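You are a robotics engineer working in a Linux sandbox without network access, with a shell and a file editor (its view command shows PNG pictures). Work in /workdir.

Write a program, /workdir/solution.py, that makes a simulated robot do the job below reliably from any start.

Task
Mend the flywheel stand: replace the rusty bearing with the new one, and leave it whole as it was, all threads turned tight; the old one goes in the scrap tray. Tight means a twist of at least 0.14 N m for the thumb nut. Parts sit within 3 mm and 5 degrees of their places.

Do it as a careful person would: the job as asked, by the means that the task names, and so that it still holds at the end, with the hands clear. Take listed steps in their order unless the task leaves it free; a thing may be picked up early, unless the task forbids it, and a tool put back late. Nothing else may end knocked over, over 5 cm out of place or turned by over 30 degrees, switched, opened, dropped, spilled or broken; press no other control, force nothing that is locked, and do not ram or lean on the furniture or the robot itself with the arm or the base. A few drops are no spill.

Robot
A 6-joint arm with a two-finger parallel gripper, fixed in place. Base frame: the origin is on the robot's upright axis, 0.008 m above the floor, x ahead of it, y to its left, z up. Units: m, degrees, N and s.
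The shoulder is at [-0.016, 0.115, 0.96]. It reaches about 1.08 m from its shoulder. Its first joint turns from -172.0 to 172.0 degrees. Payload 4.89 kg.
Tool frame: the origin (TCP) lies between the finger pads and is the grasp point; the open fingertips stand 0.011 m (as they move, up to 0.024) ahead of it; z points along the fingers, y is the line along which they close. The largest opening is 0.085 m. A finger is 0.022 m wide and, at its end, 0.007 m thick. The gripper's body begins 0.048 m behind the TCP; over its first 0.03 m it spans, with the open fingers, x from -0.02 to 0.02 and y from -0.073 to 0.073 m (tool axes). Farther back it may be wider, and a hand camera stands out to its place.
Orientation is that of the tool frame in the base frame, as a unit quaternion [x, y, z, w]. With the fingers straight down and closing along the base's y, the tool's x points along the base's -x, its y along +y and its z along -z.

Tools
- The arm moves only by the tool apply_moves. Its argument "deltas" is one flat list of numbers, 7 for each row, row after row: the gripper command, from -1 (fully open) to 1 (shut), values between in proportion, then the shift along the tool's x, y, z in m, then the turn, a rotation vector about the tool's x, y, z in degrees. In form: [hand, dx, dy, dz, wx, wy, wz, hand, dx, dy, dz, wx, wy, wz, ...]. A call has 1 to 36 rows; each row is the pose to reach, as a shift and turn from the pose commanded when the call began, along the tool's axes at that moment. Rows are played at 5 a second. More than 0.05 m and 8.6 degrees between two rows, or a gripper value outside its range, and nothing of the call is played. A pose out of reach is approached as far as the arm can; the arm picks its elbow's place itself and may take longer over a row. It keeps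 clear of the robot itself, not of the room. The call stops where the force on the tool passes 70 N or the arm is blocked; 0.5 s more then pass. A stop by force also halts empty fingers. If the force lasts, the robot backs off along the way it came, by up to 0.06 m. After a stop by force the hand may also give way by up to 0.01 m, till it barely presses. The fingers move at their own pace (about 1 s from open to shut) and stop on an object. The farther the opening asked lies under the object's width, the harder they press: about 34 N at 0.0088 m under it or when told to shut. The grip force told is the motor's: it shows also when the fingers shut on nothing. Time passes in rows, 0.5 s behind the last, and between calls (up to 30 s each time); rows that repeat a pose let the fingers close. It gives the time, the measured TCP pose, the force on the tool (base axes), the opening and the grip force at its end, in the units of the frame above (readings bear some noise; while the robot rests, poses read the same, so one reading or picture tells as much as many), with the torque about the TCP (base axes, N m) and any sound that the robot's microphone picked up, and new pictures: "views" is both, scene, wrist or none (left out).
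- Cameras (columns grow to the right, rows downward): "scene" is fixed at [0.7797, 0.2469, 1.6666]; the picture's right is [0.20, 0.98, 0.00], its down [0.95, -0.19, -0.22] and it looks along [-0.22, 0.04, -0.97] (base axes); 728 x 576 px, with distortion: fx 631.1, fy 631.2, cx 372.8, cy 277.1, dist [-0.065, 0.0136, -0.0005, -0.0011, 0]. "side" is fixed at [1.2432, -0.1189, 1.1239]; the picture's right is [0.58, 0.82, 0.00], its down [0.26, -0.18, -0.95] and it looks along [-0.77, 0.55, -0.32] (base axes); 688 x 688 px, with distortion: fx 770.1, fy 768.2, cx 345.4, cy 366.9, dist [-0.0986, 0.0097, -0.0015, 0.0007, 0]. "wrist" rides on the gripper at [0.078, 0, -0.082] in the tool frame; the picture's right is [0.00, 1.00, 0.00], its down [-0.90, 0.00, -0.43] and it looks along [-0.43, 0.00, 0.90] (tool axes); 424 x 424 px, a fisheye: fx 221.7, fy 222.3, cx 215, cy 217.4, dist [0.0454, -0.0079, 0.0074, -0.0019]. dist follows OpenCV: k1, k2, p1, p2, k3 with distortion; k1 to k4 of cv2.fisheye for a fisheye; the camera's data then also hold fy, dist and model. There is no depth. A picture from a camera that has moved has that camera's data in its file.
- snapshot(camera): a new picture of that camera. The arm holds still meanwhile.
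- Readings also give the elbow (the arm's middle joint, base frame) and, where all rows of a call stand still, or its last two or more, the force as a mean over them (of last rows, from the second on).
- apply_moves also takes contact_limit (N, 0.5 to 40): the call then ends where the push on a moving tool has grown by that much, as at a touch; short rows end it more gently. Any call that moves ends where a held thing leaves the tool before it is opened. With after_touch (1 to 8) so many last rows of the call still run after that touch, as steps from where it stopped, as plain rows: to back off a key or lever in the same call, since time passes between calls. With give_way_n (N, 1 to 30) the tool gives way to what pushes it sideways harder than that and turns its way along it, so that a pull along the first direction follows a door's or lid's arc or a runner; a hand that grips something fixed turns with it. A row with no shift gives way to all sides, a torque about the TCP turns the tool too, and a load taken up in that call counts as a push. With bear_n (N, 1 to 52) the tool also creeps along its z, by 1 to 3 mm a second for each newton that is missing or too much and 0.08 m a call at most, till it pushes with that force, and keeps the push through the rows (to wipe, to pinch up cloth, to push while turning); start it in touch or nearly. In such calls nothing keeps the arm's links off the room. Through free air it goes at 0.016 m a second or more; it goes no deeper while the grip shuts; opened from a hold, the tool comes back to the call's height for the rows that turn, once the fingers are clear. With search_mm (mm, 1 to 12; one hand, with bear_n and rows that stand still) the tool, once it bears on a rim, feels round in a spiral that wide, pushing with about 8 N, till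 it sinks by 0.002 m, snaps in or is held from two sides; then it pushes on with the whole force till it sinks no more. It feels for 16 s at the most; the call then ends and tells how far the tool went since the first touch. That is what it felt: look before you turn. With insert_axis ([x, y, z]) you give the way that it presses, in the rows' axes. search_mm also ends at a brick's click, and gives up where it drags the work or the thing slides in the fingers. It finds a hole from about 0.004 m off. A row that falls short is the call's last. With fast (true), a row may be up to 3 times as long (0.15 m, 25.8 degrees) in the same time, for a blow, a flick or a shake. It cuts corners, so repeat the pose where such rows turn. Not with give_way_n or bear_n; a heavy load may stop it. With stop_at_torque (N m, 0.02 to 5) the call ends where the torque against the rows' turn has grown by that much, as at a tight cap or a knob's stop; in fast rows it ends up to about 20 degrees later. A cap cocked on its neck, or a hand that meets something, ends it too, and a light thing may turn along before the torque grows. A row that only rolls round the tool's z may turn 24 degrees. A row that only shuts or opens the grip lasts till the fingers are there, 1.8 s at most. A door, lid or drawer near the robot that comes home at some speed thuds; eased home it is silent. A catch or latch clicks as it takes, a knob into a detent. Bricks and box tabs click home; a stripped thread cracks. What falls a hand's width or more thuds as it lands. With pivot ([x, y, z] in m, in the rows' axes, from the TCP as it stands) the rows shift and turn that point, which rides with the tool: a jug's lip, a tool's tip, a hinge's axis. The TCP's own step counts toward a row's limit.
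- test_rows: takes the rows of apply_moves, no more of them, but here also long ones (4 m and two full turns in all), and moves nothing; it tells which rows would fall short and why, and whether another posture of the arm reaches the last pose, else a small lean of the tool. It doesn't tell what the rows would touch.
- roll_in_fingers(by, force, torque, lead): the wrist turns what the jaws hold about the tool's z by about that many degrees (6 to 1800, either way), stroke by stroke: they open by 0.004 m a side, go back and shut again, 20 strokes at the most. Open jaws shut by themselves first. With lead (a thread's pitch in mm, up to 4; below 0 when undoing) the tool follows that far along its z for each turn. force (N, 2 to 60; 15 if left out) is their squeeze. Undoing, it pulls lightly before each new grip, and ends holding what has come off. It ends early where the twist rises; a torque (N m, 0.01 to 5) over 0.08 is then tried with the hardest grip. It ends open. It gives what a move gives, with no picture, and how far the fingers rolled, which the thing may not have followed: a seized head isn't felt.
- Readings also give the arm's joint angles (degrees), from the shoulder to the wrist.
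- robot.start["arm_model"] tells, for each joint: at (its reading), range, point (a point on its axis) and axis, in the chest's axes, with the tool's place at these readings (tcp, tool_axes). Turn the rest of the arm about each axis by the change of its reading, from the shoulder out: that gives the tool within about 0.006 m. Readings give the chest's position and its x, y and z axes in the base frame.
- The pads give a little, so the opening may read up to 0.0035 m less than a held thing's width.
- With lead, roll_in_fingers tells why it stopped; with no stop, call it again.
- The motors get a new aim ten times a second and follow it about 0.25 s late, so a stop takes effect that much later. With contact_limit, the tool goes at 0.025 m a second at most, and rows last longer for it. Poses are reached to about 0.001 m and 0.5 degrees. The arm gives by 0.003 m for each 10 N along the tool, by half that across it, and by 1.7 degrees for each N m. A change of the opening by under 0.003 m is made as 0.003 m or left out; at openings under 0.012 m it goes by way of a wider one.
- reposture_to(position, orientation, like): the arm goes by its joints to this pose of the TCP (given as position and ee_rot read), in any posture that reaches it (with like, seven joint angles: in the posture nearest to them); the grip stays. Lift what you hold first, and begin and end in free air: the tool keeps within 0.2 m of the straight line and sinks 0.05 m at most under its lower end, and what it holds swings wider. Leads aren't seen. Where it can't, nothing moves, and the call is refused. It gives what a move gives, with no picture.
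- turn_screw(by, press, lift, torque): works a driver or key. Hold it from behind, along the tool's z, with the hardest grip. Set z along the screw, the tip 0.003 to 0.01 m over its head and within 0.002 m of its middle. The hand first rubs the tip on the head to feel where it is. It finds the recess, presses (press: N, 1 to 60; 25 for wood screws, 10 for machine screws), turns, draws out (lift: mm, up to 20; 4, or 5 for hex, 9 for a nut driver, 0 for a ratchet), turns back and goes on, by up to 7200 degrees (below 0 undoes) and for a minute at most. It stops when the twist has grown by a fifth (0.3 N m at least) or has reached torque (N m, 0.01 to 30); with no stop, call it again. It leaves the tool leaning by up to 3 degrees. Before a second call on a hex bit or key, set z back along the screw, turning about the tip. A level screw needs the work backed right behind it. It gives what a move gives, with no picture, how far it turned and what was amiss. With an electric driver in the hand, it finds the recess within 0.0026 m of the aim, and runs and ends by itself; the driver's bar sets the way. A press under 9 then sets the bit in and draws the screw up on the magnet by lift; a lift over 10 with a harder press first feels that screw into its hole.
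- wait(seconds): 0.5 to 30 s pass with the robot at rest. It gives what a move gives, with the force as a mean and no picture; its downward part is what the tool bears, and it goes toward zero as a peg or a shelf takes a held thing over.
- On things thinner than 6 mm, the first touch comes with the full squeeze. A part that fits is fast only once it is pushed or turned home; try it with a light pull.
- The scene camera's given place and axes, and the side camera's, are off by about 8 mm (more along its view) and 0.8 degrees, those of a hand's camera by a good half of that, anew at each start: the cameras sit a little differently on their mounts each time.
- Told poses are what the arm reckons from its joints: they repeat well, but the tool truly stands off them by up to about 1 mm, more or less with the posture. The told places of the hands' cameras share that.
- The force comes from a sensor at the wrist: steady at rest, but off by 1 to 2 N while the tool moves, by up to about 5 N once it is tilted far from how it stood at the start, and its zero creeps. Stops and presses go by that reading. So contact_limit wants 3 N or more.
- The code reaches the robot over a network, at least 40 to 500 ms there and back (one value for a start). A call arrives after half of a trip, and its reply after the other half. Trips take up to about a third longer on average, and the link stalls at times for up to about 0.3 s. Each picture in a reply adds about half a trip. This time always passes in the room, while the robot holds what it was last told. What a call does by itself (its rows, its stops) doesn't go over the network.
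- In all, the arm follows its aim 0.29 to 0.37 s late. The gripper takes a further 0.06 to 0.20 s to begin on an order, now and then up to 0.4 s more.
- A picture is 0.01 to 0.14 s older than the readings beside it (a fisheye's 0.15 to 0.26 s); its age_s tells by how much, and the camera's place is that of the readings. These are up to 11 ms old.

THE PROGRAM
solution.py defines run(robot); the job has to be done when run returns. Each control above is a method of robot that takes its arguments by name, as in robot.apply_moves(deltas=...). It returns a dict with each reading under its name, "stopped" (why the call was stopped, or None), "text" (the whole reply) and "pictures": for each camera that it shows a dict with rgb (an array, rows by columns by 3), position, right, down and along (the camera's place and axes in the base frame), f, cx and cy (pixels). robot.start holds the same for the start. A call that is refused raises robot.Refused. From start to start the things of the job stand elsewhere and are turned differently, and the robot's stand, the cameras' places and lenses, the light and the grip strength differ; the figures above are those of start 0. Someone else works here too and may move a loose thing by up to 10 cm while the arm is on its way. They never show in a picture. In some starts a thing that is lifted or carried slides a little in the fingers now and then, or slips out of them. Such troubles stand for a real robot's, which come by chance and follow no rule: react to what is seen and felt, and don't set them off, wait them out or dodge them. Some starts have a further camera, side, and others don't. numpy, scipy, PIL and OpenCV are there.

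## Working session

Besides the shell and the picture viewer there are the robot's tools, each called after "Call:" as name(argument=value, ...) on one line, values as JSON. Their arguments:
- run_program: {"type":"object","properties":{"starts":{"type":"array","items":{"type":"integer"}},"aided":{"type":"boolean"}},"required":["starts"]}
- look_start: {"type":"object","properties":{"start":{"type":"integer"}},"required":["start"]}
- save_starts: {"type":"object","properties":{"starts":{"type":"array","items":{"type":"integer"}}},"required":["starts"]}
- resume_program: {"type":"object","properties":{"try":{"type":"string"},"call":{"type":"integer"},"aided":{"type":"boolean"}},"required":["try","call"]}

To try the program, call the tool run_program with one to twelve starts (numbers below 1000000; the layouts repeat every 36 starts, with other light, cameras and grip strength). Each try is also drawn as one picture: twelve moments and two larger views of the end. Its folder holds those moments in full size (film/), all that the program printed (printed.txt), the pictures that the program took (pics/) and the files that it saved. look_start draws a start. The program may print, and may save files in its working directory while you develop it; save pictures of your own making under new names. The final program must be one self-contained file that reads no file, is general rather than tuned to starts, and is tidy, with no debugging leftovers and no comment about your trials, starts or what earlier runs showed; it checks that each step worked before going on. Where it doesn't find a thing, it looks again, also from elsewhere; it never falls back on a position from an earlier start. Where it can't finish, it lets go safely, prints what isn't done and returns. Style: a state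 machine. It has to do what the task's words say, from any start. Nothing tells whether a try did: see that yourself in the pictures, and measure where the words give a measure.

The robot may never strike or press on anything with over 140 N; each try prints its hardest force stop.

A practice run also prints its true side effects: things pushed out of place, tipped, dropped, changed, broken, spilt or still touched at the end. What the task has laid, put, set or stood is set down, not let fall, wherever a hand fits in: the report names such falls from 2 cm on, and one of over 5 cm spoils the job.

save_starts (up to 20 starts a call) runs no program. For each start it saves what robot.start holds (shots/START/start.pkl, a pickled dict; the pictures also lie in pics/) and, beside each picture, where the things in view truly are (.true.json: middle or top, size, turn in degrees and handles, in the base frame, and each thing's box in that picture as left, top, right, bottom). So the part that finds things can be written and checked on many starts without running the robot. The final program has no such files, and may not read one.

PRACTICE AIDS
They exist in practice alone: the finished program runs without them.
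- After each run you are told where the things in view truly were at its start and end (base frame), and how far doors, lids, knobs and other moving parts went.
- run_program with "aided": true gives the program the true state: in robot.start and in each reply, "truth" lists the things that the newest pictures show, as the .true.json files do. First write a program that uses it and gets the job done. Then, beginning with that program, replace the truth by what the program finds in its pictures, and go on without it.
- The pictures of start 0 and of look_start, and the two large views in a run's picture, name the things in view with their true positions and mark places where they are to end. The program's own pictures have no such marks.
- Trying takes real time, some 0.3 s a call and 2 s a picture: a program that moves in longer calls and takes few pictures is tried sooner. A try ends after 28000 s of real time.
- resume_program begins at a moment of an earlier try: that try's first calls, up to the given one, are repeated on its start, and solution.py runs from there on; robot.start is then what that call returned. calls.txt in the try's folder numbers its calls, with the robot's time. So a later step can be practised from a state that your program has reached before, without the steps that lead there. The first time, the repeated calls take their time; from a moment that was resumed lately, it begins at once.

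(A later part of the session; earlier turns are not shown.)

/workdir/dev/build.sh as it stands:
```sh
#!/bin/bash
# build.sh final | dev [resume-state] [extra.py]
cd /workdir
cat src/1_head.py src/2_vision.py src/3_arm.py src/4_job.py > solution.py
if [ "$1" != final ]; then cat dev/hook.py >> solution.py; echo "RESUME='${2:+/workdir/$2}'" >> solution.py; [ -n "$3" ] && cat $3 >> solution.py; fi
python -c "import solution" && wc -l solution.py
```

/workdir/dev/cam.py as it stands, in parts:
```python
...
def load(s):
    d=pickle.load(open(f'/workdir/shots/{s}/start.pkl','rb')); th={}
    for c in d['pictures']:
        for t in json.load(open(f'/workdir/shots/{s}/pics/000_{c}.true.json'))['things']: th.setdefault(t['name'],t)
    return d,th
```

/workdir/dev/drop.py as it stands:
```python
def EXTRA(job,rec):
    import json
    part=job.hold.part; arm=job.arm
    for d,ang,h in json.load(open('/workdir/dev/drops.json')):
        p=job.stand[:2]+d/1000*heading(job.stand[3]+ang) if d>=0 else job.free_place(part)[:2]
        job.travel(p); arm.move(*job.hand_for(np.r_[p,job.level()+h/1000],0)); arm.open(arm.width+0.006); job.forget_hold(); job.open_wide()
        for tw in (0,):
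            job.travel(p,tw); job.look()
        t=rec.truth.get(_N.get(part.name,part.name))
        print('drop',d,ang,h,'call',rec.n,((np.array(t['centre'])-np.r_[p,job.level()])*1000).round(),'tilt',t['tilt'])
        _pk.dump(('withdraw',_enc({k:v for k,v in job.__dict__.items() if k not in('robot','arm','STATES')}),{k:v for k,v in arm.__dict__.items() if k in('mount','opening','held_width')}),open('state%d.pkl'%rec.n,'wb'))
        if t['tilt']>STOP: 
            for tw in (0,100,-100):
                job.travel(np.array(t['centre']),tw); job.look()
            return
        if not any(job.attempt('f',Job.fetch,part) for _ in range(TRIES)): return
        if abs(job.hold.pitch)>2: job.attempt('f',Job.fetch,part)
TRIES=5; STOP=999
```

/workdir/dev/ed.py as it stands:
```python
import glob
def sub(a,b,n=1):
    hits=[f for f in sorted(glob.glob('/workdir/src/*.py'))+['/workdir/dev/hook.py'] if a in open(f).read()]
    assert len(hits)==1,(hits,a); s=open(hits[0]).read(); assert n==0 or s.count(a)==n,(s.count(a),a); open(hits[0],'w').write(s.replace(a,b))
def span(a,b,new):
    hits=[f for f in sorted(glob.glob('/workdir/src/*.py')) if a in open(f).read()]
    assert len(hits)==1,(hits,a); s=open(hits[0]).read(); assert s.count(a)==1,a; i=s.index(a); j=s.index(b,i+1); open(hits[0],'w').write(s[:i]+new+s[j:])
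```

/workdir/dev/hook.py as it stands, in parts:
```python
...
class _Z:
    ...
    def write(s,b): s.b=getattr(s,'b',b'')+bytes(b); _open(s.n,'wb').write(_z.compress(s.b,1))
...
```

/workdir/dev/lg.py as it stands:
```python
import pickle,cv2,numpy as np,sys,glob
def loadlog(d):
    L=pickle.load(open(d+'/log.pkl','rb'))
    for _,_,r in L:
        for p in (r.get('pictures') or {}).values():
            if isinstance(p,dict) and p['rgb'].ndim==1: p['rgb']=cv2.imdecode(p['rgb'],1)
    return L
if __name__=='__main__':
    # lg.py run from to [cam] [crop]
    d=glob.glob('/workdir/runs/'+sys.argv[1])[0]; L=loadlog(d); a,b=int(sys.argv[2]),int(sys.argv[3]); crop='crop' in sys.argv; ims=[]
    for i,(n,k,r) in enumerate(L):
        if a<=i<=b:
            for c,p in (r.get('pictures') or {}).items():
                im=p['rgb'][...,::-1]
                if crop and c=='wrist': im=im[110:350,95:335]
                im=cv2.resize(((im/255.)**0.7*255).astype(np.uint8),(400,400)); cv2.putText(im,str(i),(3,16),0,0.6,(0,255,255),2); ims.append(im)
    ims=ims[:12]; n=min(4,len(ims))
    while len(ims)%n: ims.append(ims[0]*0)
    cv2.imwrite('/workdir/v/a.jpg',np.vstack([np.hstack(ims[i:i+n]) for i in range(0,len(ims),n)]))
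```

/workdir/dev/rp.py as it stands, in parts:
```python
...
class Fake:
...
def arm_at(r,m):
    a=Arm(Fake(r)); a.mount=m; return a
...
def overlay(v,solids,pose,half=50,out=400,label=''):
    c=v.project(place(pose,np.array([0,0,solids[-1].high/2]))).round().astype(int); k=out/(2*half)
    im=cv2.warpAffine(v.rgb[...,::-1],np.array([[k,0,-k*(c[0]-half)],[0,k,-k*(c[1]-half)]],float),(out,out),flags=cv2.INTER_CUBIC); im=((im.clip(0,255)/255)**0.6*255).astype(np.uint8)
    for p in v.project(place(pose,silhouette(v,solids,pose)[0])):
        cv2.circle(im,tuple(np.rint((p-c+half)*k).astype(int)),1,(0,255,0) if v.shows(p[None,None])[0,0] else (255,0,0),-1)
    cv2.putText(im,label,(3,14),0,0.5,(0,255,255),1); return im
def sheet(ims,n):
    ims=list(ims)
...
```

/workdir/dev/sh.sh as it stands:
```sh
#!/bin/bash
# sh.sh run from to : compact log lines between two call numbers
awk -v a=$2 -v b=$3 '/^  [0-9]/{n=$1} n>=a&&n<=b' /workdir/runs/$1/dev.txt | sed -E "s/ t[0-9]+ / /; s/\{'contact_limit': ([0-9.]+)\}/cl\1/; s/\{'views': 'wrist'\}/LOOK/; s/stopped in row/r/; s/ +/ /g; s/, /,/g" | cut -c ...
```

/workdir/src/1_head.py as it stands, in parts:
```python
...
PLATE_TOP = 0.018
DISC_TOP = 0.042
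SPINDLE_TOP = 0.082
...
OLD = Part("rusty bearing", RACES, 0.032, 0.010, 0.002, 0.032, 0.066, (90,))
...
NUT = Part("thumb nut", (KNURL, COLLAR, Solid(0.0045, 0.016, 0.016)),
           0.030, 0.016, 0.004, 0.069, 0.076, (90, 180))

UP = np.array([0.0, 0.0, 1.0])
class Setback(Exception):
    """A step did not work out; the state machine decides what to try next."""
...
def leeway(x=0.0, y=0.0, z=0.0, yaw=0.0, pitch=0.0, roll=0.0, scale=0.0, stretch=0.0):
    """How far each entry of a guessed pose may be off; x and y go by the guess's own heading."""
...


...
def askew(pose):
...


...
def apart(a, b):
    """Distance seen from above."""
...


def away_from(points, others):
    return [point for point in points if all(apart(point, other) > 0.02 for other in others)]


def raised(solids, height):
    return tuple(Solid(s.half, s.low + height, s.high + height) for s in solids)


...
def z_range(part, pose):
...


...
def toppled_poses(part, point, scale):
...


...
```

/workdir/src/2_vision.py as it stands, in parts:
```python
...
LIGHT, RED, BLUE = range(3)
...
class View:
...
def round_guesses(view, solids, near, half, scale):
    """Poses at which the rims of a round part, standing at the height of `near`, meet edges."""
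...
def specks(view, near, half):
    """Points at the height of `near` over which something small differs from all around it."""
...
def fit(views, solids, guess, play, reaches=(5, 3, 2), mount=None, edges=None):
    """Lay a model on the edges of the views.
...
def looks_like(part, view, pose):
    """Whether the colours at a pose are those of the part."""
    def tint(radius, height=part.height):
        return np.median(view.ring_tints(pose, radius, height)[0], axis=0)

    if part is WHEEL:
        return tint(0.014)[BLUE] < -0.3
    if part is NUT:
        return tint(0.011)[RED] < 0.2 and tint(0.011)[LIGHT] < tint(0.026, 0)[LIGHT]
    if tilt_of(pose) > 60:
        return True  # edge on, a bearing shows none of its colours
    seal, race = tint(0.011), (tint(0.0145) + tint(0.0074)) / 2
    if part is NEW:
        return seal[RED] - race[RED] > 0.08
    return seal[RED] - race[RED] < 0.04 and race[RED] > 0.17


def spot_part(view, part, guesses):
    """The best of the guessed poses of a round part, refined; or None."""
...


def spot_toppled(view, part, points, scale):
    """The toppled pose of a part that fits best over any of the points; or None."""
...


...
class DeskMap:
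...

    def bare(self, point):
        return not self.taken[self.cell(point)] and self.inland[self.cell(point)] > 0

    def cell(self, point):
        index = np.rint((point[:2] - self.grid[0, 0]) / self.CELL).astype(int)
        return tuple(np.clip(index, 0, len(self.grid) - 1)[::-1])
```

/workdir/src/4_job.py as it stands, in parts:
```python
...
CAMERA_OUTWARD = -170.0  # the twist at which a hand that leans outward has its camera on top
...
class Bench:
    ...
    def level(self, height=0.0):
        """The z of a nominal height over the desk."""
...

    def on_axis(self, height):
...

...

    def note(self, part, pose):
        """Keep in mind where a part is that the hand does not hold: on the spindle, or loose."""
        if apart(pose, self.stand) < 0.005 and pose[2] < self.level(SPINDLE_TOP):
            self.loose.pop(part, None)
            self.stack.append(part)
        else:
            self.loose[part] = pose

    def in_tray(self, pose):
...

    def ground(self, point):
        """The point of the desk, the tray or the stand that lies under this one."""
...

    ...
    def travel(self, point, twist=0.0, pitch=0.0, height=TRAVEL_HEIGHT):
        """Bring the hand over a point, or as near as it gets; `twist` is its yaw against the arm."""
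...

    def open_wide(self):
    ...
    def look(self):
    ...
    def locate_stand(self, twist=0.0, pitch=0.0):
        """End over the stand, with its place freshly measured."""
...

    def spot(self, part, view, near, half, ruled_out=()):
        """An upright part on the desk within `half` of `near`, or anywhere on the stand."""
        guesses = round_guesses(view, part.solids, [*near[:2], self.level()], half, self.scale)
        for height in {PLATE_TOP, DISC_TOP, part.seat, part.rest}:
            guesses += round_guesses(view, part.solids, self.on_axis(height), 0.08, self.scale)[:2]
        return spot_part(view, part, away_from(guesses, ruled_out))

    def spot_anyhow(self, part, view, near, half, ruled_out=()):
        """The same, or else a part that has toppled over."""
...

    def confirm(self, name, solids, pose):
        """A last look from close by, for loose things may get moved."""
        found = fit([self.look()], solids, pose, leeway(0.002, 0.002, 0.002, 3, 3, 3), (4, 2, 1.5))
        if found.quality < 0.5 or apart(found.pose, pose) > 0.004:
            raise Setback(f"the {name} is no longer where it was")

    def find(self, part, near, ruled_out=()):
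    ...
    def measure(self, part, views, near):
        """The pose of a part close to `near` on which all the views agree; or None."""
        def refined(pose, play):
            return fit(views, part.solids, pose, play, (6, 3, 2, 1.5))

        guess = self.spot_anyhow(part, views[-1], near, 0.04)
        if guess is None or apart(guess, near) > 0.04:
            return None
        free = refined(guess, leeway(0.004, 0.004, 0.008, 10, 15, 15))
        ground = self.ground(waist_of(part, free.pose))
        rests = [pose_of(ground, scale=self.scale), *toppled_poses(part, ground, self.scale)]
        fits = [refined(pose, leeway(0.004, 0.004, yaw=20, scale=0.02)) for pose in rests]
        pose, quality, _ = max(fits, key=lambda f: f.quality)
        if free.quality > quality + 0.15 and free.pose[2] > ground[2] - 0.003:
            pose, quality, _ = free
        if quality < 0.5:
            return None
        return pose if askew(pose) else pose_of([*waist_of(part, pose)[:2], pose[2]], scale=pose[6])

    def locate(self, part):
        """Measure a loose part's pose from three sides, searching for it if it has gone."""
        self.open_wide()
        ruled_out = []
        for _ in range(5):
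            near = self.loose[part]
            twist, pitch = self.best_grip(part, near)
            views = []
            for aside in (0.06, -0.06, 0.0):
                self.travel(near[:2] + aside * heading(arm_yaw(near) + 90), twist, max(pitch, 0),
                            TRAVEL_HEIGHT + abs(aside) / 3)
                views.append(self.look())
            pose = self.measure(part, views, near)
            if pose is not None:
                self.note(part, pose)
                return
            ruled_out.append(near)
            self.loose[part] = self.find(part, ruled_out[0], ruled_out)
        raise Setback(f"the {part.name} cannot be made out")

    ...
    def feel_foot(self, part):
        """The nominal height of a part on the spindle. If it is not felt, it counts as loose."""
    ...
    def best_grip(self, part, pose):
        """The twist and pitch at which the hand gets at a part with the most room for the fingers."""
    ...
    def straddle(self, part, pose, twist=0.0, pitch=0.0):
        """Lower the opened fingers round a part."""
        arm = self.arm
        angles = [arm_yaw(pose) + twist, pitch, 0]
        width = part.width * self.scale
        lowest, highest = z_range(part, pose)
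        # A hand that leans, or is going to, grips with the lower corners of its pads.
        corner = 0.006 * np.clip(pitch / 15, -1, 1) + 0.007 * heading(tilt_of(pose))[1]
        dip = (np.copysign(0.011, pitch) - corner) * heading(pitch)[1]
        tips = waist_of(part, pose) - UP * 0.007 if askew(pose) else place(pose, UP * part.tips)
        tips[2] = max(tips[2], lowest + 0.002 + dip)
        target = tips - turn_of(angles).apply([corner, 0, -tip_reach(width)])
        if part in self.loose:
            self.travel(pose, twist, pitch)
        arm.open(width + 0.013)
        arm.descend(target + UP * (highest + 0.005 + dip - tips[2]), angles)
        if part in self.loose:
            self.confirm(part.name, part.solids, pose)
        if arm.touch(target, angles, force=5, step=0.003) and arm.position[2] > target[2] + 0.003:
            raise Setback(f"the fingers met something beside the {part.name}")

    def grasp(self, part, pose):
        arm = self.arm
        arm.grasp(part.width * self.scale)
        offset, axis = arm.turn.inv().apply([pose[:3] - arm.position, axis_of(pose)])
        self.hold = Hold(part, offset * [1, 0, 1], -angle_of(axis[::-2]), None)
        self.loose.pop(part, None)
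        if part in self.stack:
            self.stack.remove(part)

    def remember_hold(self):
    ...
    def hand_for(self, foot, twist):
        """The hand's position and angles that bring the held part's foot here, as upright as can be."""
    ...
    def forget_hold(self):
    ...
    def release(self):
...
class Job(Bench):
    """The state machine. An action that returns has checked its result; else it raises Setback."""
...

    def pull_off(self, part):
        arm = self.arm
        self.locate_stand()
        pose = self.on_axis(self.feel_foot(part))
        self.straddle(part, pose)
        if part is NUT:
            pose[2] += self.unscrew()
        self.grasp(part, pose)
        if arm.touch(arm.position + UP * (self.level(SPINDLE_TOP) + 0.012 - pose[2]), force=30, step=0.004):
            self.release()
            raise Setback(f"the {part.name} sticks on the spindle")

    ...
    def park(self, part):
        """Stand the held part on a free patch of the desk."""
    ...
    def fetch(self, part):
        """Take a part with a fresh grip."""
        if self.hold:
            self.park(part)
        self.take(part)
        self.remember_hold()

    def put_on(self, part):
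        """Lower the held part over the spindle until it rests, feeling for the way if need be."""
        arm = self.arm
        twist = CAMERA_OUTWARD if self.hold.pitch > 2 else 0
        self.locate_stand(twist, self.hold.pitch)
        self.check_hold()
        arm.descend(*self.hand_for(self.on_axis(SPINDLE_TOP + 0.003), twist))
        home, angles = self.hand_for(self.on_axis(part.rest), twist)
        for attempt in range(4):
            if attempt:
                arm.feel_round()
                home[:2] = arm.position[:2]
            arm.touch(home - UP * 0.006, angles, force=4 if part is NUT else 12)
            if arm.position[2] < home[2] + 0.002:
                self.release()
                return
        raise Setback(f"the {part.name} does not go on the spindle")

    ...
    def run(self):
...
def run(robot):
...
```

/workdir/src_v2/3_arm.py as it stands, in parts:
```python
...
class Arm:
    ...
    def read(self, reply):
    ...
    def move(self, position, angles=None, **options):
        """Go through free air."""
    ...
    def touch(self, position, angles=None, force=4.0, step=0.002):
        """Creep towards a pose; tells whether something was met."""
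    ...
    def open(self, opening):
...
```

Call:
resume_program(try="017_start22", call=213, aided=true)

```text
start 22: the program ran to its end; ended at 1873 s after 424 calls; force stops 0; side effects: none; picture: runs/023_start22/film.png
truly, at the start (base frame, m): flywheel stand base middle [0.752, 0.484, 0.803], turned -89.0 degrees; new bearing middle [0.786, 0.271, 0.768], turned 67.0 degrees; brass flywheel middle [0.752, 0.484, 0.813], turned -89.0 degrees; thumb nut middle [0.752, 0.484, 0.839], turned -133.0 degrees; scrap top [0.526, 0.571, 0.767], turned -34.0 degrees
truly, at the end (base frame, m): flywheel stand base middle [0.752, 0.484, 0.803], turned -89.0 degrees; brass flywheel middle [0.752, 0.483, 0.813], turned -89.0 degrees; thumb nut middle [0.633, 0.484, 0.778], turned 53.0 degrees; rusty bearing middle [0.527, 0.573, 0.772], turned -150.0 degrees; scrap top [0.526, 0.571, 0.767], turned -34.0 degrees; filament spool middle [0.652, 0.713, 0.783], turned -2.0 degrees; stapler arm middle [0.689, 0.627, 0.804], turned to -0.0 degrees (shut 0.0, open 9.0); stapler middle [0.688, 0.626, 0.779], turned 28.0 degrees; filament printer start button middle [0.736, 0.768, 0.797], slid to -0.0 (shut 0.0, open 0.002); filament printer switch middle [0.776, 0.73, 0.797], turned to -11.0 degrees (shut -11.0, open 11.0); filament spool middle [0.552, 0.804, 0.824], turned -22.0 degrees; filament spool middle [0.552, 0.804, 0.783], turned -42.0 degrees; plywood offcut middle [0.788, 0.669, 0.766], turned 33.0 degrees; scrap tray middle [0.526, 0.571, 0.773], turned -34.0 degrees; pencil sharpener crank middle [0.845, 0.584, 0.833], turned to 0.0 degrees (shut 0.0, open 360.0); pencil clamp middle [0.889, 0.618, 0.871], slid to 0.02 (shut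 0.0, open 0.02)
truly, parts that move: pencil sharpener crank turns from 0 (shut) to 360 (open) degrees: 0 at the start, 0 to 0 on the way, 0 at the end; stapler arm turns from 0 (shut) to 9 (open) degrees: -0 at the start, -0 to -0 on the way, -0 at the end; pencil clamp slides from 0 (shut) to 20 (open) mm: 20 at the start, 20 to 20 on the way, 20 at the end; filament printer switch turns from -11 (shut) to 11 (open) degrees: -11 at the start, -11 to -11 on the way, -11 at the end; filament printer start button slides from 0 (shut) to 2 (open) mm: -0 at the start, -0 to -0 on the way, -0 at the end; pens drawer slides from 0 (shut) to 404 (open) mm: 0 at the start, 0 to 0 on the way, 0 at the end; print head slides from -100 (shut) to 100 (open) mm: 85 at the start, 85 to 85 on the way, 85 at the end; print head rail slides from -28 (shut) to 0 (open) mm: -0.4 at the start, -0.4 to -0.4 on the way, -0.4 at the end
drop -1 0 50 call 221 [ 1. -1. 57.] tilt 0
f: the thumb nut has to be stood upright and gripped afresh
f: the thumb nut has to be stood upright and gripped afresh
drop -1 0 60 call 290 [ 27. -42.   7.] tilt 180
f: the thumb nut has to be stood upright and gripped afresh
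f: the thumb nut has to be stood upright and gripped afresh
f: the thumb nut is no longer where it was
drop 0 0 90 call 386 [-1.  1. 83.] tilt 0
drop 0 0 108 call 422 [-1.  1. 83.] tilt 0
f: the thumb nut does not come off
drop -1 0 70 call 480 [ 16. -12.  14.] tilt 90
f: the fingers met something beside the thumb nut
f: the fingers met something beside the thumb nut
f: the thumb nut cannot be made out
f: the thumb nut is no longer where it was
f: the fingers met something beside the thumb nut
```

```bash
cd /workdir && dev/sh.sh 023_start22 0 999 160 | grep "^#\|^!!\|TOUCH\|roll" | grep -v "# held\|# stand" | sed -E 's/ j6 .* Tz [-0-9.]+//' | cut -c1-135 | head -75
```

```text
!! drop -1 0 50 call 221 [ 1. -1. 57.] tilt 0
# locate thumb nut [ 0.6321 0.4655 0.7791 1.3458 180. 0. 0.976 0. ] None ERR [ 14.1 -29.5 -33.9] mm true yaw -68.0 tilt 0
# again thumb nut q 0.90 [ 0. 0.1 -0.2]
!! f: the thumb nut has to be stood upright and gripped afresh
 240 mv16 cl4.0 [601.3 481.9 786.1] [-138.5 56.2 0.1] w29.1 43.0 r 16: TOUCH
# locate thumb nut [ 0.61 0.4875 0.7781 39.579 90. 0. 0.961 0. ] None ERR [-6. -5.5 17.1] mm true yaw -49.0 tilt 90
# again thumb nut q 0.91 [0.3 0.2 0.1]
!! f: the thumb nut has to be stood upright and gripped afresh
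 263 mv17 cl4.0 [608.1 487.3 788.9] [-138.9 56.1 -0.1] w28.8 42.9 r 17: TOUCH
# locate thumb nut [0.6108 0.4904 0.7635 0. 0. 0. 0.9648 0. ] None ERR [-0.2 -0.6 0.5] mm true yaw -38.0 tilt 0
# again thumb nut q 0.98 [0.1 0.3 0.3]
!! drop -1 0 60 call 290 [ 27. -42. 7.] tilt 180
# locate thumb nut [ 0.6441 0.4538 0.7791 -1.1736 180. 0. 0.9749 0. ] None ERR [ 0.1 -0.2 16.1] mm true yaw 101.0 tilt 180
# again thumb nut q 0.89 [0. 0.1 0.3]
!! f: the thumb nut has to be stood upright and gripped afresh
 316 mv17 cl4.0 [600.5 480.8 786.1] [-138.9 56. 0.2] w29.1 43.0 r 16: TOUCH
# locate thumb nut [ 0.6067 0.4907 0.7781 38.6142 90. 0. 0.9623 0. ] None ERR [-5.3 -5.3 16.1] mm true yaw -49.0 tilt 90
# again thumb nut q 0.91 [0.1 0.2 0.4]
!! f: the thumb nut has to be stood upright and gripped afresh
 338 mv17 cl4.0 [607.8 488. 789.2] [-138.5 56. 0.2] w29.1 42.4 r 17: TOUCH
# locate thumb nut [0.6114 0.4917 0.7635 0. 0. 0. 0.9681 0. ] None ERR [ 0.4 -0.3 0.5] mm true yaw -45.0 tilt 0
# again thumb nut q 0.13 [0.1 0.2 0.1]
!! f: the thumb nut is no longer where it was
# locate thumb nut [0.6146 0.4169 0.7635 0. 0. 0. 0.972 0. ] None ERR [ 0.6 -0.1 0.5] mm true yaw -43.0 tilt 0
# again thumb nut q 1.00 [ 0.2 0.2 -0.2]
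!! drop 0 0 90 call 386 [-1. 1. 83.] tilt 0
 399 mv11 cl4.0 [752.9 483.7 879.1] [25.8 0.1 -0.2] w16.6 0.1 r 6: TOUCH
# feel 93.9
 406 roll_in_fingers {'by': -1800,'lead': -1.25,'force': 30,'torque': 0.5} [752.6 483.9 867.2] [46.9 0. -0.1] w43.2 0.1 -6
 407 roll_in_fingers {'by': -1800,'lead': -1.25,'force': 30,'torque': 0.5} [752.8 484.2 867.2] [46.7 -0.1 -0. ] w44.2 0.0 -4
 408 roll_in_fingers {'by': -1800,'lead': -1.25,'force': 30,'torque': 0.5} [752.3 483.5 868.7] [-159.3 -0.2 0.2] w44.2 0.
 409 roll_in_fingers {'by': -1800,'lead': -1.25,'force': 30,'torque': 0.5} [752. 483.4 869. ] [10.4 0. -0.1] w44.2 0.0 -46.0 
 410 roll_in_fingers {'by': -1800,'lead': -1.25,'force': 30,'torque': 0.5} [752.5 483.5 869.1] [ 7.7 -0.1 -0.1] w44.2 0.1 -5
 411 roll_in_fingers {'by': -1800,'lead': -1.25,'force': 30,'torque': 0.5} [751.8 483.6 873.9] [-171.7 0.3 0. ] w29.1 42.1 -
!! drop 0 0 108 call 422 [-1. 1. 83.] tilt 0
 435 mv11 cl4.0 [752.9 483.7 879.3] [25.7 0.1 0.1] w16.3 0.0 r 6: TOUCH
# feel 94.1
 442 roll_in_fingers {'by': -1800,'lead': -1.25,'force': 30,'torque': 0.5} [752.3 483.7 867.3] [86.6 0.2 0.1] w43.2 0.2 -4
 443 roll_in_fingers {'by': -1800,'lead': -1.25,'force': 30,'torque': 0.5} [752.4 484.1 867.3] [85.4 0.2 0.1] w44.2 0.2 -
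 444 roll_in_fingers {'by': -1800,'lead': -1.25,'force': 30,'torque': 0.5} [752.4 484.1 867.4] [82.6 0.5 0.1] w44.2 0.1 -5
 445 roll_in_fingers {'by': -1800,'lead': -1.25,'force': 30,'torque': 0.5} [752.4 483.8 867.5] [83. 0.5 0.1] w44.2 0.1 -56.0
 446 roll_in_fingers {'by': -1800,'lead': -1.25,'force': 30,'torque': 0.5} [752.3 483.4 867.2] [85.4 0.5 -0. ] w44.2 0.2 -5
 447 roll_in_fingers {'by': -1800,'lead': -1.25,'force': 30,'torque': 0.5} [752.3 483.5 867.3] [85.9 0.7 0.1] w44.2 0.0 -
 448 roll_in_fingers {'by': -1800,'lead': -1.25,'force': 30,'torque': 0.5} [752.3 483.9 866.9] [85.9 0.6 -0.1] w44.2 0.0 -
!! f: the thumb nut does not come off
 456 mv11 cl4.0 [752.1 484.1 879.2] [25.7 0.2 -0.2] w17.3 0.1 r 5: TOUCH
# feel 94.0
 463 roll_in_fingers {'by': -1800,'lead': -1.25,'force': 30,'torque': 0.5} [752.5 483.9 867. ] [86.4 0.2 0.1] w43.2 0.1 -43
 464 roll_in_fingers {'by': -1800,'lead': -1.25,'force': 30,'torque': 0.5} [752.5 483.8 867.1] [85.5 0.3 0.1] w44.2 0.1 -46.
 465 roll_in_fingers {'by': -1800,'lead': -1.25,'force': 30,'torque': 0.5} [752.4 483.8 867.1] [85.8 0.6 -0.1] w44.2 0.0 -
 466 roll_in_fingers {'by': -1800,'lead': -1.25,'force': 30,'torque': 0.5} [752.4 483.6 866.8] [86. 0.6 -0.1] w44.2 0.1 -56
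 467 roll_in_fingers {'by': -1800,'lead': -1.25,'force': 30,'torque': 0.5} [752.4 483.4 866.8] [85.7 0.4 0.1] w44.2 0.0 -56
 468 roll_in_fingers {'by': -1800,'lead': -1.25,'force': 30,'torque': 0.5} [752.7 483.8 867.1] [39.3 0.1 0. ] w44.2 0.2 -9
 469 roll_in_fingers {'by': -1800,'lead': -1.25,'force': 30,'torque': 0.5} [752.6 483.6 872.3] [178.7 0.1 0.1] w29.1 42.8 -3
!! drop -1 0 70 call 480 [ 16. -12. 14.] tilt 90
# locate thumb nut [ 0.653 0.7121 0.789 0.7164 -10.0482 4.1918 0.9739 0. ] None ERR [ 20. 228.1 32. ] mm true yaw 53.0 tilt 90
# again thumb nut q 0.58 [-0.1 0.5 1.1]
 506 mv8 cl5 [645.7 706.2 826.1] [23.3 -0.3 0.2] w42.9 0.4 r 7: TOUCH
!! f: the fingers met something beside the thumb nut
# locate thumb nut [ 0.6518 0.7122 0.7912 -3.9717 8.8535 -6.7569 0.9739 0. ] None ERR [ 18.8 228.2 34.2] mm true yaw 53.0 tilt 90
# again thumb nut q 0.59 [ 0.3 0.2 -0.1]
 522 mv8 cl5 [646.7 704.3 826.1] [-148.1 0.3 -0. ] w42.2 0.2 r 7: TOUCH
!! f: the fingers met something beside the thumb nut
!! f: the thumb nut cannot be made out
# locate thumb nut [ 0.6498 0.709 0.8132 -1.8339 166.2168 -18.6598 0.9739 0. ] None ERR [ 16.8 225. 56.2] mm true yaw 53.0 tilt 90
# again thumb nut q 0.29 [0.5 0.5 0.6]
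!! f: the thumb nut is no longer where it was
# locate thumb nut [ 0.6525 0.7121 0.7904 -4.175 6.4221 -8.5931 0.9739 0. ] None ERR [ 19.5 228.1 33.4] mm true yaw 53.0 tilt 90
# again thumb nut q 0.56 [-0.3 0.2 0.8]
 636 mv9 cl5 [646.6 704.2 826.2] [-127.9 -0.2 -0.2] w42.9 0.0 r 8: TOUCH
!! f: the fingers met something beside the thumb nut
# end flywheel stand base (array([0.752,0.484,0.763]),-89.0,0)
# end new bearing None
# end brass flywheel (array([0.752,0.483,0.796]),-89.0,0)
# end thumb nut (array([0.633,0.484,0.757]),53.0,90)
```

```bash
cd /workdir && grep -E "^  (40[6-9]|41[01]|442|443) " runs/023_start22/dev.txt | sed -E 's/.*Tz//' | cut -c1-200; grep -h "roll_in_fingers {'by': -" runs/017_start22/dev.txt | sed -E 's/.*Tz//' | cut -c1-200; cat > dev/t11.py <<'EOF'
from rp import *
d='/workdir/runs/023_start22'; L=loadlog(d); n,j,a=pickle.load(open(d+'/state480.pkl','rb')); ims=[]
job=Job(Fake(L[0][2])); job.__dict__.update(dec(j)); near=job.loose[NUT]
print(L[406-213][2]['text'][-500:])
V=[arm_at(L[i-213][2],a['mount']).look() for i in range(481,488) if L[i-213][2].get('pictures')][:3]
g=job.spot(NUT,V[-1],near,0.04); print(g is not None and (g-near)[:3]*1000)
g=job.spot_anyhow(NUT,V[-1],near,0.04); print(g is not None and ((g-near)[:3]*1000,g[3:6]))
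print(job.measure(NUT,V,near))
pts=specks(V[-1],np.r_[near[:2],job.level()],0.04); print([(p-near[:3])*1000 for p in pts])
fs=[fit([V[-1]], NUT.solids, g, leeway(0.005, 0.005, 0.008, 20, 5), (5, 3, 1.5)) for g in toppled_poses(NUT,pts[0],job.scale)]
print([(round(f.quality,2),bool(looks_like(NUT,V[-1],f.pose))) for f in fs]); f=max(fs,key=lambda f:f.quality)
sheet([overlay(v,NUT.solids,f.pose,30,300) for v in V],3)
EOF
cd dev; python t11.py 2>&1 | cut -c1-600
```

```text
 0.01 w43.2 0.1 -60.0 the twist at the wrist rose to the torque asked for
 0.02 w44.2 0.0 -46.0 the twist at the wrist rose to the torque asked for
 0.02 w44.2 0.0 -491.0 
 0.0 w44.2 0.0 -46.0 the twist at the wrist rose to the torque asked for
 0.0 w44.2 0.1 -56.0 the twist at the wrist rose to the torque asked for
 0.01 w29.1 42.1 -351.0 it has come off its thread and is still held
 0.01 w43.2 0.2 -43.0 the twist at the wrist rose to the torque asked for
 0.02 w44.2 0.2 -46.0 the twist at the wrist rose to the torque asked for
 0.0 w44.2 0.1 -870.0 
 0.01 w44.2 0.0 -720.0 
 -0.01 w29.1 42.9 -720.0 it has come off its thread and is still held
clock: 1012.6
position: [0.7526, 0.4839, 0.8672]
ee_rot: [-0.398, 0.917, -0.001, 0.0]
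force: [0.4, -0.6, -0.7]
mean force: [0.26, -0.77, -0.66]
torque: [0.06, 0.0, 0.01]
gripper_width: 0.0432
grasp_force: 0.1
joint angles: [25.8, 56.0, 0.0, 47.1, 103.1, 90.1, -21.0]
elbow: [0.3738, 0.1602, 1.1978]
chest position: [0.0001, 0.0002, 0.9599]
chest axes: [[1.0, 0.0, 0.0], [0.0, 1.0, 0.0], [0.0, 0.0, 1.0]]
fingers rolled: -60.0
strokes: 2
stopped: the twist at the wrist rose to the torque asked for
False
False
None
[array([ 16. , -12. , -69.8])]
[(np.float64(0.58), False), (np.float64(0.52), True), (np.float64(0.38), False), (np.float64(0.71), False), (np.float64(0.69), False), (np.float64(0.49), True), (np.float64(0.44), True), (np.float64(0.85), False), (np.float64(0.37), False)]
```

```bash
cd /workdir && for s in 12 13 15 17 19 22 26; do awk '/== take off the nut/{f=1} /== tighten the nut/{f=1} /== park the nut/{f=0} /== check the scrap again/{f=0} f&&/# feel|roll_in/' runs/017_start$s/dev.txt | sed -E 's/.*Tz [-0-9.]+ w[0-9.]+ [0-9.]+//; s/it has come off.*/OFF/; s/the twist at the wrist rose.*/TW/' | tr '\n' ' ' | cut -c1-200; echo; done; grep -h "roll_in_fingers {'by': -" runs/01[1-7]*/dev.txt | grep -c "twist"; dev/sh.sh 023_start22 411 414
```

```text
# feel 86.5  -870.0   -720.0   -540.0 OFF # feel 93.6  1050.0   900.0   562.0 TW # feel 84.8 

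# feel 84.9  -870.0   -720.0   -720.0   -180.0 OFF # feel 93.1  1050.0   900.0   413.0 TW # feel 84.9 

# feel 85.5  -870.0   -720.0   -720.0 OFF # feel 93.3  1050.0   900.0   464.0 TW # feel 85.0 

# feel 84.6  -870.0   -720.0   -720.0   -180.0 OFF # feel 92.9  1050.0   900.0   382.0 TW # feel 84.7 

# feel 85.7  -870.0   -720.0   -360.0 OFF # feel 92.2  1050.0   900.0   127.0 TW # feel 84.8 

# feel 86.3  -870.0   -720.0   -720.0 OFF # feel 94.2  1050.0   900.0   622.0 TW # feel 85.2 

# feel 86.9  -870.0   -720.0 OFF # feel 91.7  1050.0   900.0   0.0 TW # feel 85.0 

0
 411 roll_in_fingers {'by': -1800,'lead': -1.25,'force': 30,'torque': 0.5} [751.8 483.6 873.9] [-171.7 0.3 0. ] j6 -162.3 F [0.4,-0.4,-0.9] 
 412 mv6 [751.8 483.6 873.8] [-171.7 0.3 0. ] j6 -162.3 F [0.32,-0.43,-0.83] Tz 0.01 w29.1 43.1 
 413 mv3 cl30 [752. 483.6 883.6] [-171.9 0.5 0. ] j6 -162.3 F [0.5,-1.3,-0.5] Tz 0.0 w29.1 42.6 
 414 mv2 LOOK [752. 483.6 883.4] [-171.9 0.3 0. ] j6 -162.3 F [0.4,-1.29,-0.49] Tz 0.01 w29.1 42.7 
# held thumb nut [ -0.7 0. -27.8] pitch 0.3 ERR [ 0.9 -0.3 2.6] mm true yaw 128.0 tilt 0
```

```bash
cd /workdir && cat > dev/x.py <<'EOF'
import sys; sys.path.insert(0,'/workdir/dev')
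from ed import *
sub('''        return tint(0.011)[RED] < 0.2 and tint(0.011)[LIGHT] < tint(0.026, 0)[LIGHT]
''','''        body = tint(0.009, 0.011)
        return body[RED] < 0.2 and body[LIGHT] < tint(0.026, 0)[LIGHT]
''')
span('''    def bare(self''','''    def cell(''','''    def depth(self, point):
        return self.inland[self.cell(point)]

''')
span('''def away_from(''','''def raised(''','')
span('''    def spot(self, part''','''    def confirm(''','''    def likely(self, part, points, ruled_out):
        """Those of the points where a part may be: near where it was, or along the desk's front."""
        others = [*ruled_out, *(pose for other, pose in self.loose.items() if other is not part)]
        points = [point for point in points if all(apart(point, other) > 0.02 for other in others)]
        return [point for point in points if self.map is None or apart(point, self.loose[part]) < 0.15
                or 0 < self.map.depth(point) < self.map.depth(self.stand) + 0.07]

    def spot(self, part, view, near, half, ruled_out=()):
        """An upright part on the desk within `half` of `near`, or anywhere on the stand."""
        guesses = round_guesses(view, part.solids, [*near[:2], self.level()], half, self.scale)
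        for height in {PLATE_TOP, DISC_TOP, part.seat, part.rest}:
            guesses += round_guesses(view, part.solids, self.on_axis(height), 0.08, self.scale)[:2]
        guesses = [guess for guess in guesses if apart(guess, near) < 1.5 * half]
        return spot_part(view, part, self.likely(part, guesses, ruled_out))

    def spot_anyhow(self, part, view, near, half, ruled_out=()):
        """The same, or else a part that has toppled over."""
        pose = self.spot(part, view, near, half, ruled_out)
        if pose is not None or self.map is None:
            return pose
        points = self.likely(part, specks(view, [*near[:2], self.level()], half), ruled_out)
        return spot_toppled(view, part, [self.ground(point) for point in points], self.scale)

''')
sub('''An upright part on the desk within `half` of `near`, or anywhere on the stand.''','''An upright part within about `half` of `near`, on the desk or anywhere on the stand.''')
sub('''        if guess is None or apart(guess, near) > 0.04:
''','''        if guess is None:
''')
span('''        if free.quality > quality + 0.15 and''','''        return pose if askew''','''        # Unless it rests on level ground, it is on the spindle or leans on an edge.
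        propped = askew(free.pose) and z_range(part, free.pose)[0] < ground[2] + 0.003
        if free.quality > quality + 0.15 and (propped or self.on_spindle(free.pose)):
            pose, quality, _ = free
        if quality < 0.55:
            return None
''')
sub('''    def note(self''','''    def on_spindle(self, pose):
        return apart(pose, self.stand) < 0.005 and pose[2] < self.level(SPINDLE_TOP + 0.004)

    def note(self''')
sub('''        if apart(pose, self.stand) < 0.005 and pose[2] < self.level(SPINDLE_TOP):''','''        if self.on_spindle(pose):''')
sub('''            ruled_out.append(near)
            self.loose[part] = self.find(part, ruled_out[0], ruled_out)
        raise''','''            tried.append(near)
            self.loose[part] = tried[0]
            self.loose[part] = self.find(part, tried[0], ruled_out=tried[1:])
        raise''')
sub('''        ruled_out = []
''','''        tried = []
''')
span('''        """Take a part with a fresh grip."""''','''        twist = CAMERA_OUTWARD if self.hold.pitch > 2 else 0''','''        """Take a part with a fresh grip, unless it has fallen onto the spindle by itself."""
        if self.hold:
            self.park(part)
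        if part in self.stack:
            self.pull_off(part)
        else:
            self.pick_up(part)
        if self.hold:
            self.remember_hold()

    def put_on(self, part):
        """Lower the held part over the spindle until it rests, feeling for the way if need be."""
        if part in self.stack:
            return
        arm = self.arm
''')
span('''        if part in self.loose:
            self.locate(part)
        if part in self.loose:''','''    def pull_off''','''        if part in self.loose:
            self.pick_up(part)
        if part in self.stack:
            self.pull_off(part)

    def pick_up(self, part):
        """Find a loose part and grip it, unless it turns out to be on the spindle or scrapped."""
        self.locate(part)
        pose = self.loose.get(part)
        if pose is None or (part is OLD and self.in_tray(pose)):
            return
        self.straddle(part, pose, *self.best_grip(part, pose))
        self.grasp(part, pose)
        if askew(pose) or (part is OLD and self.hold.pitch > 2):
            raise Setback(f"the {part.name} has to be stood upright and gripped afresh")

''')
EOF
python dev/x.py; sed -n '/def locate(self/,/# Feeling/p' src/4_job.py; cd dev; python t11.py 2>&1 | tail -5 | cut -c1-200
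```

```text
    def locate(self, part):
        """Measure a loose part's pose from three sides, searching for it if it has gone."""
        self.open_wide()
        tried = []
        for _ in range(5):
            near = self.loose[part]
            twist, pitch = self.best_grip(part, near)
            views = []
            for aside in (0.06, -0.06, 0.0):
                self.travel(near[:2] + aside * heading(arm_yaw(near) + 90), twist, max(pitch, 0),
                            TRAVEL_HEIGHT + abs(aside) / 3)
                views.append(self.look())
            pose = self.measure(part, views, near)
            if pose is not None:
                self.note(part, pose)
                return
            tried.append(near)
            self.loose[part] = tried[0]
            self.loose[part] = self.find(part, tried[0], ruled_out=tried[1:])
        raise Setback(f"the {part.name} cannot be made out")

    # Feeling
False
(array([ 10.5,  -7.8, -57.9]), array([322.3,  90.7,   0. ]))
[  0.6   0.5   0.8 322.6  90.    0.    1.    0. ]
[array([ 16. , -12. , -69.8])]
[(np.float64(0.58), True), (np.float64(0.52), True), (np.float64(0.38), True), (np.float64(0.71), True), (np.float64(0.69), True), (np.float64(0.49), True), (np.float64(0.44), True), (np.float64(0.85)
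```

```bash
cd /workdir && cat > dev/x.py <<'EOF'
import sys; sys.path.insert(0,'/workdir/dev')
from ed import *
sub('''        tried = []
        for _ in range(5):
            near = self.loose[part]
''','''        near, ruled_out = self.loose[part], []
        for attempt in range(5):
''')
sub('''            tried.append(near)
            self.loose[part] = tried[0]
            self.loose[part] = self.find(part, tried[0], ruled_out=tried[1:])
''','''            if attempt:
                ruled_out.append(near)
            near = self.find(part, self.loose[part], ruled_out)
''')
EOF
python dev/x.py; cat > dev/e11.py <<'EOF'
def EXTRA(job,rec):
    arm=job.arm
    def drop(dx):
        p=job.stand[:2]+[dx,0]; job.travel(p); arm.move(*job.hand_for(np.r_[p,job.level()+0.1],0)); arm.open(arm.width+0.006); job.forget_hold(); job.open_wide()
    drop(0); job.locate(NUT); job.locate_stand(); pose=job.on_axis(job.feel_foot(NUT)); job.straddle(NUT,pose); job.grasp(NUT,pose)
    stuck=arm.touch(arm.position+UP*0.016,force=5,step=0.001); print('stuck',stuck)
    if stuck: job.release(); job.stack.remove(NUT); job.loose[NUT]=job.on_axis(0.09)
    else: drop(0.001)
    job.home=np.array([0.435,0.4085,1.083]),np.zeros(3)
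    job.STATES={'fetch the nut':Job.STATES['fetch the nut'],**Job.STATES}; job.run()
EOF
dev/build.sh dev runs/017_start22/state213.pkl dev/e11.py
```

```text
1514 solution.py
```

Call:
resume_program(try="017_start22", call=213, aided=true)

```text
start 22: the program ran to its end; ended at 654 s after 30 calls; force stops 0; side effects: none; picture: runs/024_start22/film.png
truly, at the start (base frame, m): flywheel stand base middle [0.752, 0.484, 0.803], turned -89.0 degrees; new bearing middle [0.786, 0.271, 0.768], turned 67.0 degrees; brass flywheel middle [0.752, 0.484, 0.813], turned -89.0 degrees; thumb nut middle [0.752, 0.484, 0.839], turned -133.0 degrees; scrap top [0.526, 0.571, 0.767], turned -34.0 degrees
truly, at the end (base frame, m): flywheel stand base middle [0.752, 0.484, 0.803], turned -89.0 degrees; brass flywheel middle [0.752, 0.483, 0.813], turned -90.0 degrees; thumb nut middle [0.752, 0.484, 0.847], turned -73.0 degrees; rusty bearing middle [0.527, 0.573, 0.772], turned -150.0 degrees; scrap top [0.526, 0.571, 0.767], turned -34.0 degrees; pencil sharpener crank middle [0.845, 0.584, 0.833], turned to 0.0 degrees (shut 0.0, open 360.0); expired gym card middle [0.902, 0.525, 0.815], turned 48.0 degrees; stapler arm middle [0.689, 0.627, 0.804], turned to -0.0 degrees (shut 0.0, open 9.0); expired bus card middle [0.925, 0.503, 0.815], turned 48.0 degrees; pencil clamp middle [0.889, 0.618, 0.871], slid to 0.02 (shut 0.0, open 0.02); stapler middle [0.688, 0.626, 0.779], turned 28.0 degrees; card rack middle [0.927, 0.502, 0.779], turned -42.0 degrees; expired library card middle [0.951, 0.479, 0.815], turned 48.0 degrees; plywood offcut middle [0.788, 0.669, 0.766], turned 33.0 degrees; pencil middle [0.963, 0.629, 0.853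], turned -42.0 degrees; filament printer switch middle [0.776, 0.73, 0.797], turned to -11.0 degrees (shut -11.0, open 11.0)
truly, parts that move: pencil sharpener crank turns from 0 (shut) to 360 (open) degrees: 0 at the start, 0 to 0 on the way, 0 at the end; stapler arm turns from 0 (shut) to 9 (open) degrees: -0 at the start, -0 to -0 on the way, -0 at the end; pencil clamp slides from 0 (shut) to 20 (open) mm: 20 at the start, 20 to 20 on the way, 20 at the end; filament printer switch turns from -11 (shut) to 11 (open) degrees: -11 at the start, -11 to -11 on the way, -11 at the end
stuck True
py", line 1492, in run
    EXTRA(job,rec)
    ~~~~~^^^^^^^^^
  File "solution.py", line 1514, in EXTRA
    job.STATES={'fetch the nut':Job.STATES['fetch the nut'],**Job.STATES}; job.run()
                                                                           ~~~~~~~^^
  File "solution.py", line 1390, in run
    name = self.step(name)
  File "solution.py", line 1457, in _s
    d={k:v for k,v in self.__dict__.items() if k not in('robot','arm')}; _pk.dump((name,_enc(d),{k:v for k,v in self.arm.__dict__.items() if k in('mount','opening','held_width')}),open('state%d.pkl'%r.n,'wb'))
                                                                         ~~~~~~~~^^^^^^^^^^^^^^^^^^^^^^^^^^^^^^^^^^^^^^^^^^^^^^^^^^^^^^^^^^^^^^^^^^^^^^^^^^^^^^^^^^^^^^^^^^^^^^^^^^^^^^^^^^^^^^^^^^^^^^^^^^^^^^^^
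_pickle.PicklingError: Can't pickle <class '<run_path>.State'>: import of module '<run_path>' failed
```

```bash
cd /workdir && dev/sh.sh 024_start22 0 999 260 | grep "^#\|^!!\|^==\|TOUCH\|roll\|cl5" | grep -v "# held\|# stand\|# end" | sed -E "s/ j6 [-0-9.]+//; s/\{'by.*\}//" | cut -c1-150 | head -40
```

```text
 232 mv11 cl4.0 [752.4 483.5 879.5] [25.5 0.2 -0.2] F [1.2,0.7,0.6] Tz 0.02 w16.6 0.0 r 6: TOUCH
# feel 94.3
 238 mv6 cl5 [752.3 483.1 867.5] [25.5 0.2 -0.2] F [0.4,0.8,0.0] Tz 0.03 w42.9 0.0 
 240 mv17 cl5 [752.2 483.4 867.8] [25.5 0.2 -0.2] F [0.5,0.1,0.3] Tz 0.0 w28.8 43.1 r 5: TOUCH
!! stuck True
== fetch the nut call 242 real 36
!! py",line 1492,in run
# real 37 mount [-0.002 -0.0006 -0.0079 0.4256 -0.0551 -0.3732]
```

```bash
cd /workdir && sed -i "s/if k not in('robot','arm')}/if k not in('robot','arm','STATES')}/" dev/hook.py && sed -i '/^    drop(0); job.locate/d; /if stuck/d; s/    else: drop(0.001)/    drop(0.0015)/' dev/e11.py && dev/build.sh dev runs/017_start22/state213.pkl dev/e11.py; cat > dev/ev.sh <<'EOF'
#!/bin/bash
# ev.sh run [from to] : events only
/workdir/dev/sh.sh $1 ${2:-0} ${3:-9999} 260 | grep "^#\|^!!\|^==\|TOUCH\|roll\|left the" | grep -v "# held\|# stand\|# end\|# tray\|# real" | sed -E "s/ j6 .* Tz [-0-9.]+//; s/\{'by.*\}//; s/ real [0-9]+//; s/ None / /" | cut -c1-130
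EOF
chmod +x dev/ev.sh
```

```text
1512 solution.py
```

Call:
resume_program(try="017_start22", call=213, aided=true)

```text
start 22: the program ran to its end; ended at 1034 s after 127 calls; force stops 0; side effects: sharpener crank was changed; picture: runs/025_start22/film.png
truly, at the start (base frame, m): flywheel stand base middle [0.752, 0.484, 0.803], turned -89.0 degrees; new bearing middle [0.786, 0.271, 0.768], turned 67.0 degrees; brass flywheel middle [0.752, 0.484, 0.813], turned -89.0 degrees; thumb nut middle [0.752, 0.484, 0.839], turned -133.0 degrees; scrap top [0.526, 0.571, 0.767], turned -34.0 degrees
truly, at the end (base frame, m): flywheel stand base middle [0.752, 0.484, 0.803], turned -89.0 degrees; brass flywheel middle [0.752, 0.483, 0.813], turned -90.0 degrees; thumb nut middle [0.752, 0.484, 0.838], turned 42.0 degrees; rusty bearing middle [0.527, 0.573, 0.772], turned -150.0 degrees; scrap top [0.526, 0.571, 0.767], turned -34.0 degrees; scrap tray middle [0.526, 0.571, 0.773], turned -34.0 degrees; stapler arm middle [0.689, 0.627, 0.804], turned to -0.0 degrees (shut 0.0, open 9.0)
truly, parts that move: pencil sharpener crank turns from 0 (shut) to 360 (open) degrees: 0 at the start, -64.3 to 0 on the way, -64.2 at the end; stapler arm turns from 0 (shut) to 9 (open) degrees: -0 at the start, -0 to -0 on the way, -0 at the end; pencil clamp slides from 0 (shut) to 20 (open) mm: 20 at the start, 20 to 20 on the way, 20 at the end; filament printer switch turns from -11 (shut) to 11 (open) degrees: -11 at the start, -11 to -11 on the way, -11 at the end; filament printer start button slides from 0 (shut) to 2 (open) mm: -0 at the start, -0 to -0 on the way, -0 at the end; pens drawer slides from 0 (shut) to 404 (open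) mm: 0 at the start, 0 to 0 on the way, 0 at the end
stuck False
put on the nut: the thumb nut has slid in the fingers
fetch the nut: the thumb nut has to be stood upright and gripped afresh
Done: the new bearing is in, the nut is tight, the old bearing lies in the tray.
```

```bash
cd /workdir && dev/ev.sh 025_start22 | head -30
```

```text
!! stuck False
== fetch the nut call 220
# locate thumb nut [0.822 0.562 0.7635 0. 0. 0. 0.9719 0. ] ERR [0. 0. 0.5] mm true yaw 112.0 tilt 0
# again thumb nut q 0.69 [ 0.4 -0.1 0.6]
== put on the nut call 243
!! put on the nut: the thumb nut has slid in the fingers
== fetch the nut call 247
 250 mv16 cl4.0 [617. 495.8 799.5] [-138.6 12. -0.1] w28.8 42.2 r 13: TOUCH
# locate thumb nut [ 0.6119 0.4919 0.7781 42.3272 90. 0. 0.9628 0. ] ERR [-5.1 -5.1 18.1] mm true yaw 132.0 tilt 90
# again thumb nut q 0.90 [-0.3 0.1 0.3]
!! fetch the nut: the thumb nut has to be stood upright and gripped afresh
== fetch the nut call 269
 273 mv16 cl4.0 [608.4 487.5 788.2] [-138.9 56.4 0.1] w29.1 42.6 r 16: TOUCH
# locate thumb nut [0.611 0.49 0.7635 0. 0. 0. 0.971 0. ] ERR [-0. -0. 0.5] mm true yaw 117.0 tilt 0
# again thumb nut q 0.92 [ 0.3 0.3 -0.3]
== put on the nut call 292
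 300 mv8 cl4 [752.7 483.5 867.2] [25.5 -0.3 0.2] w29.1 42.9 r 5: TOUCH
 302 mv5 cl4 [752.5 483.4 867.1] [25.7 -0.7 0.1] w29.1 42.7 r 3: TOUCH
== tighten the nut call 304
 311 mv11 cl4.0 [752.8 483.6 879.4] [25.7 0.4 -0. ] w17.3 0.0 r 5: TOUCH
# feel 94.2
 318 roll_in_fingers  [752.1 483. 865. ] [-124.2 -0.1 -0.1] w44.2 0.1 1050.0 
 319 roll_in_fingers  [752.7 483.8 863.3] [-124.6 -0.1 -0.5] w44.2 0.0 900.0 
 320 roll_in_fingers  [752.7 483.2 860.6] [20.2 0.7 0.6] w44.2 0.0 616.0 the twist at the wrist rose to the torque asked for
# wring -30.0 -> 1.00
== check the nut call 323
 331 mv11 cl4.0 [752.7 483.2 870.6] [25.7 0.2 0.1] w16.6 0.0 r 10: TOUCH
# feel 85.2
== check the scrap again call 332
== withdraw call 336
```

```bash
cd /workdir && sed -i 's/0.004, 0.069, 0.076, (90, 180))/0.004, 0.069, 0.0775, (90, 180))/' src/1_head.py && echo '[[-1,0,50],[-1,0,80],[35,180,108],[2,0,100],[62,180,25],[-1,0,108],[15,180,108],[58,180,108],[6,180,108]]' > dev/drops.json; python - <<'EOF'
s=open('/workdir/dev/drop.py').read()
s=s.replace("        if abs(job.hold.pitch)>2","        if not job.hold: job.attempt('f',Job.fetch,part)\n        if abs(job.hold.pitch)>2")
open('/workdir/dev/drop.py','w').write(s)
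EOF
dev/build.sh dev runs/017_start22/state129.pkl dev/drop.py
```

```text
1523 solution.py
```

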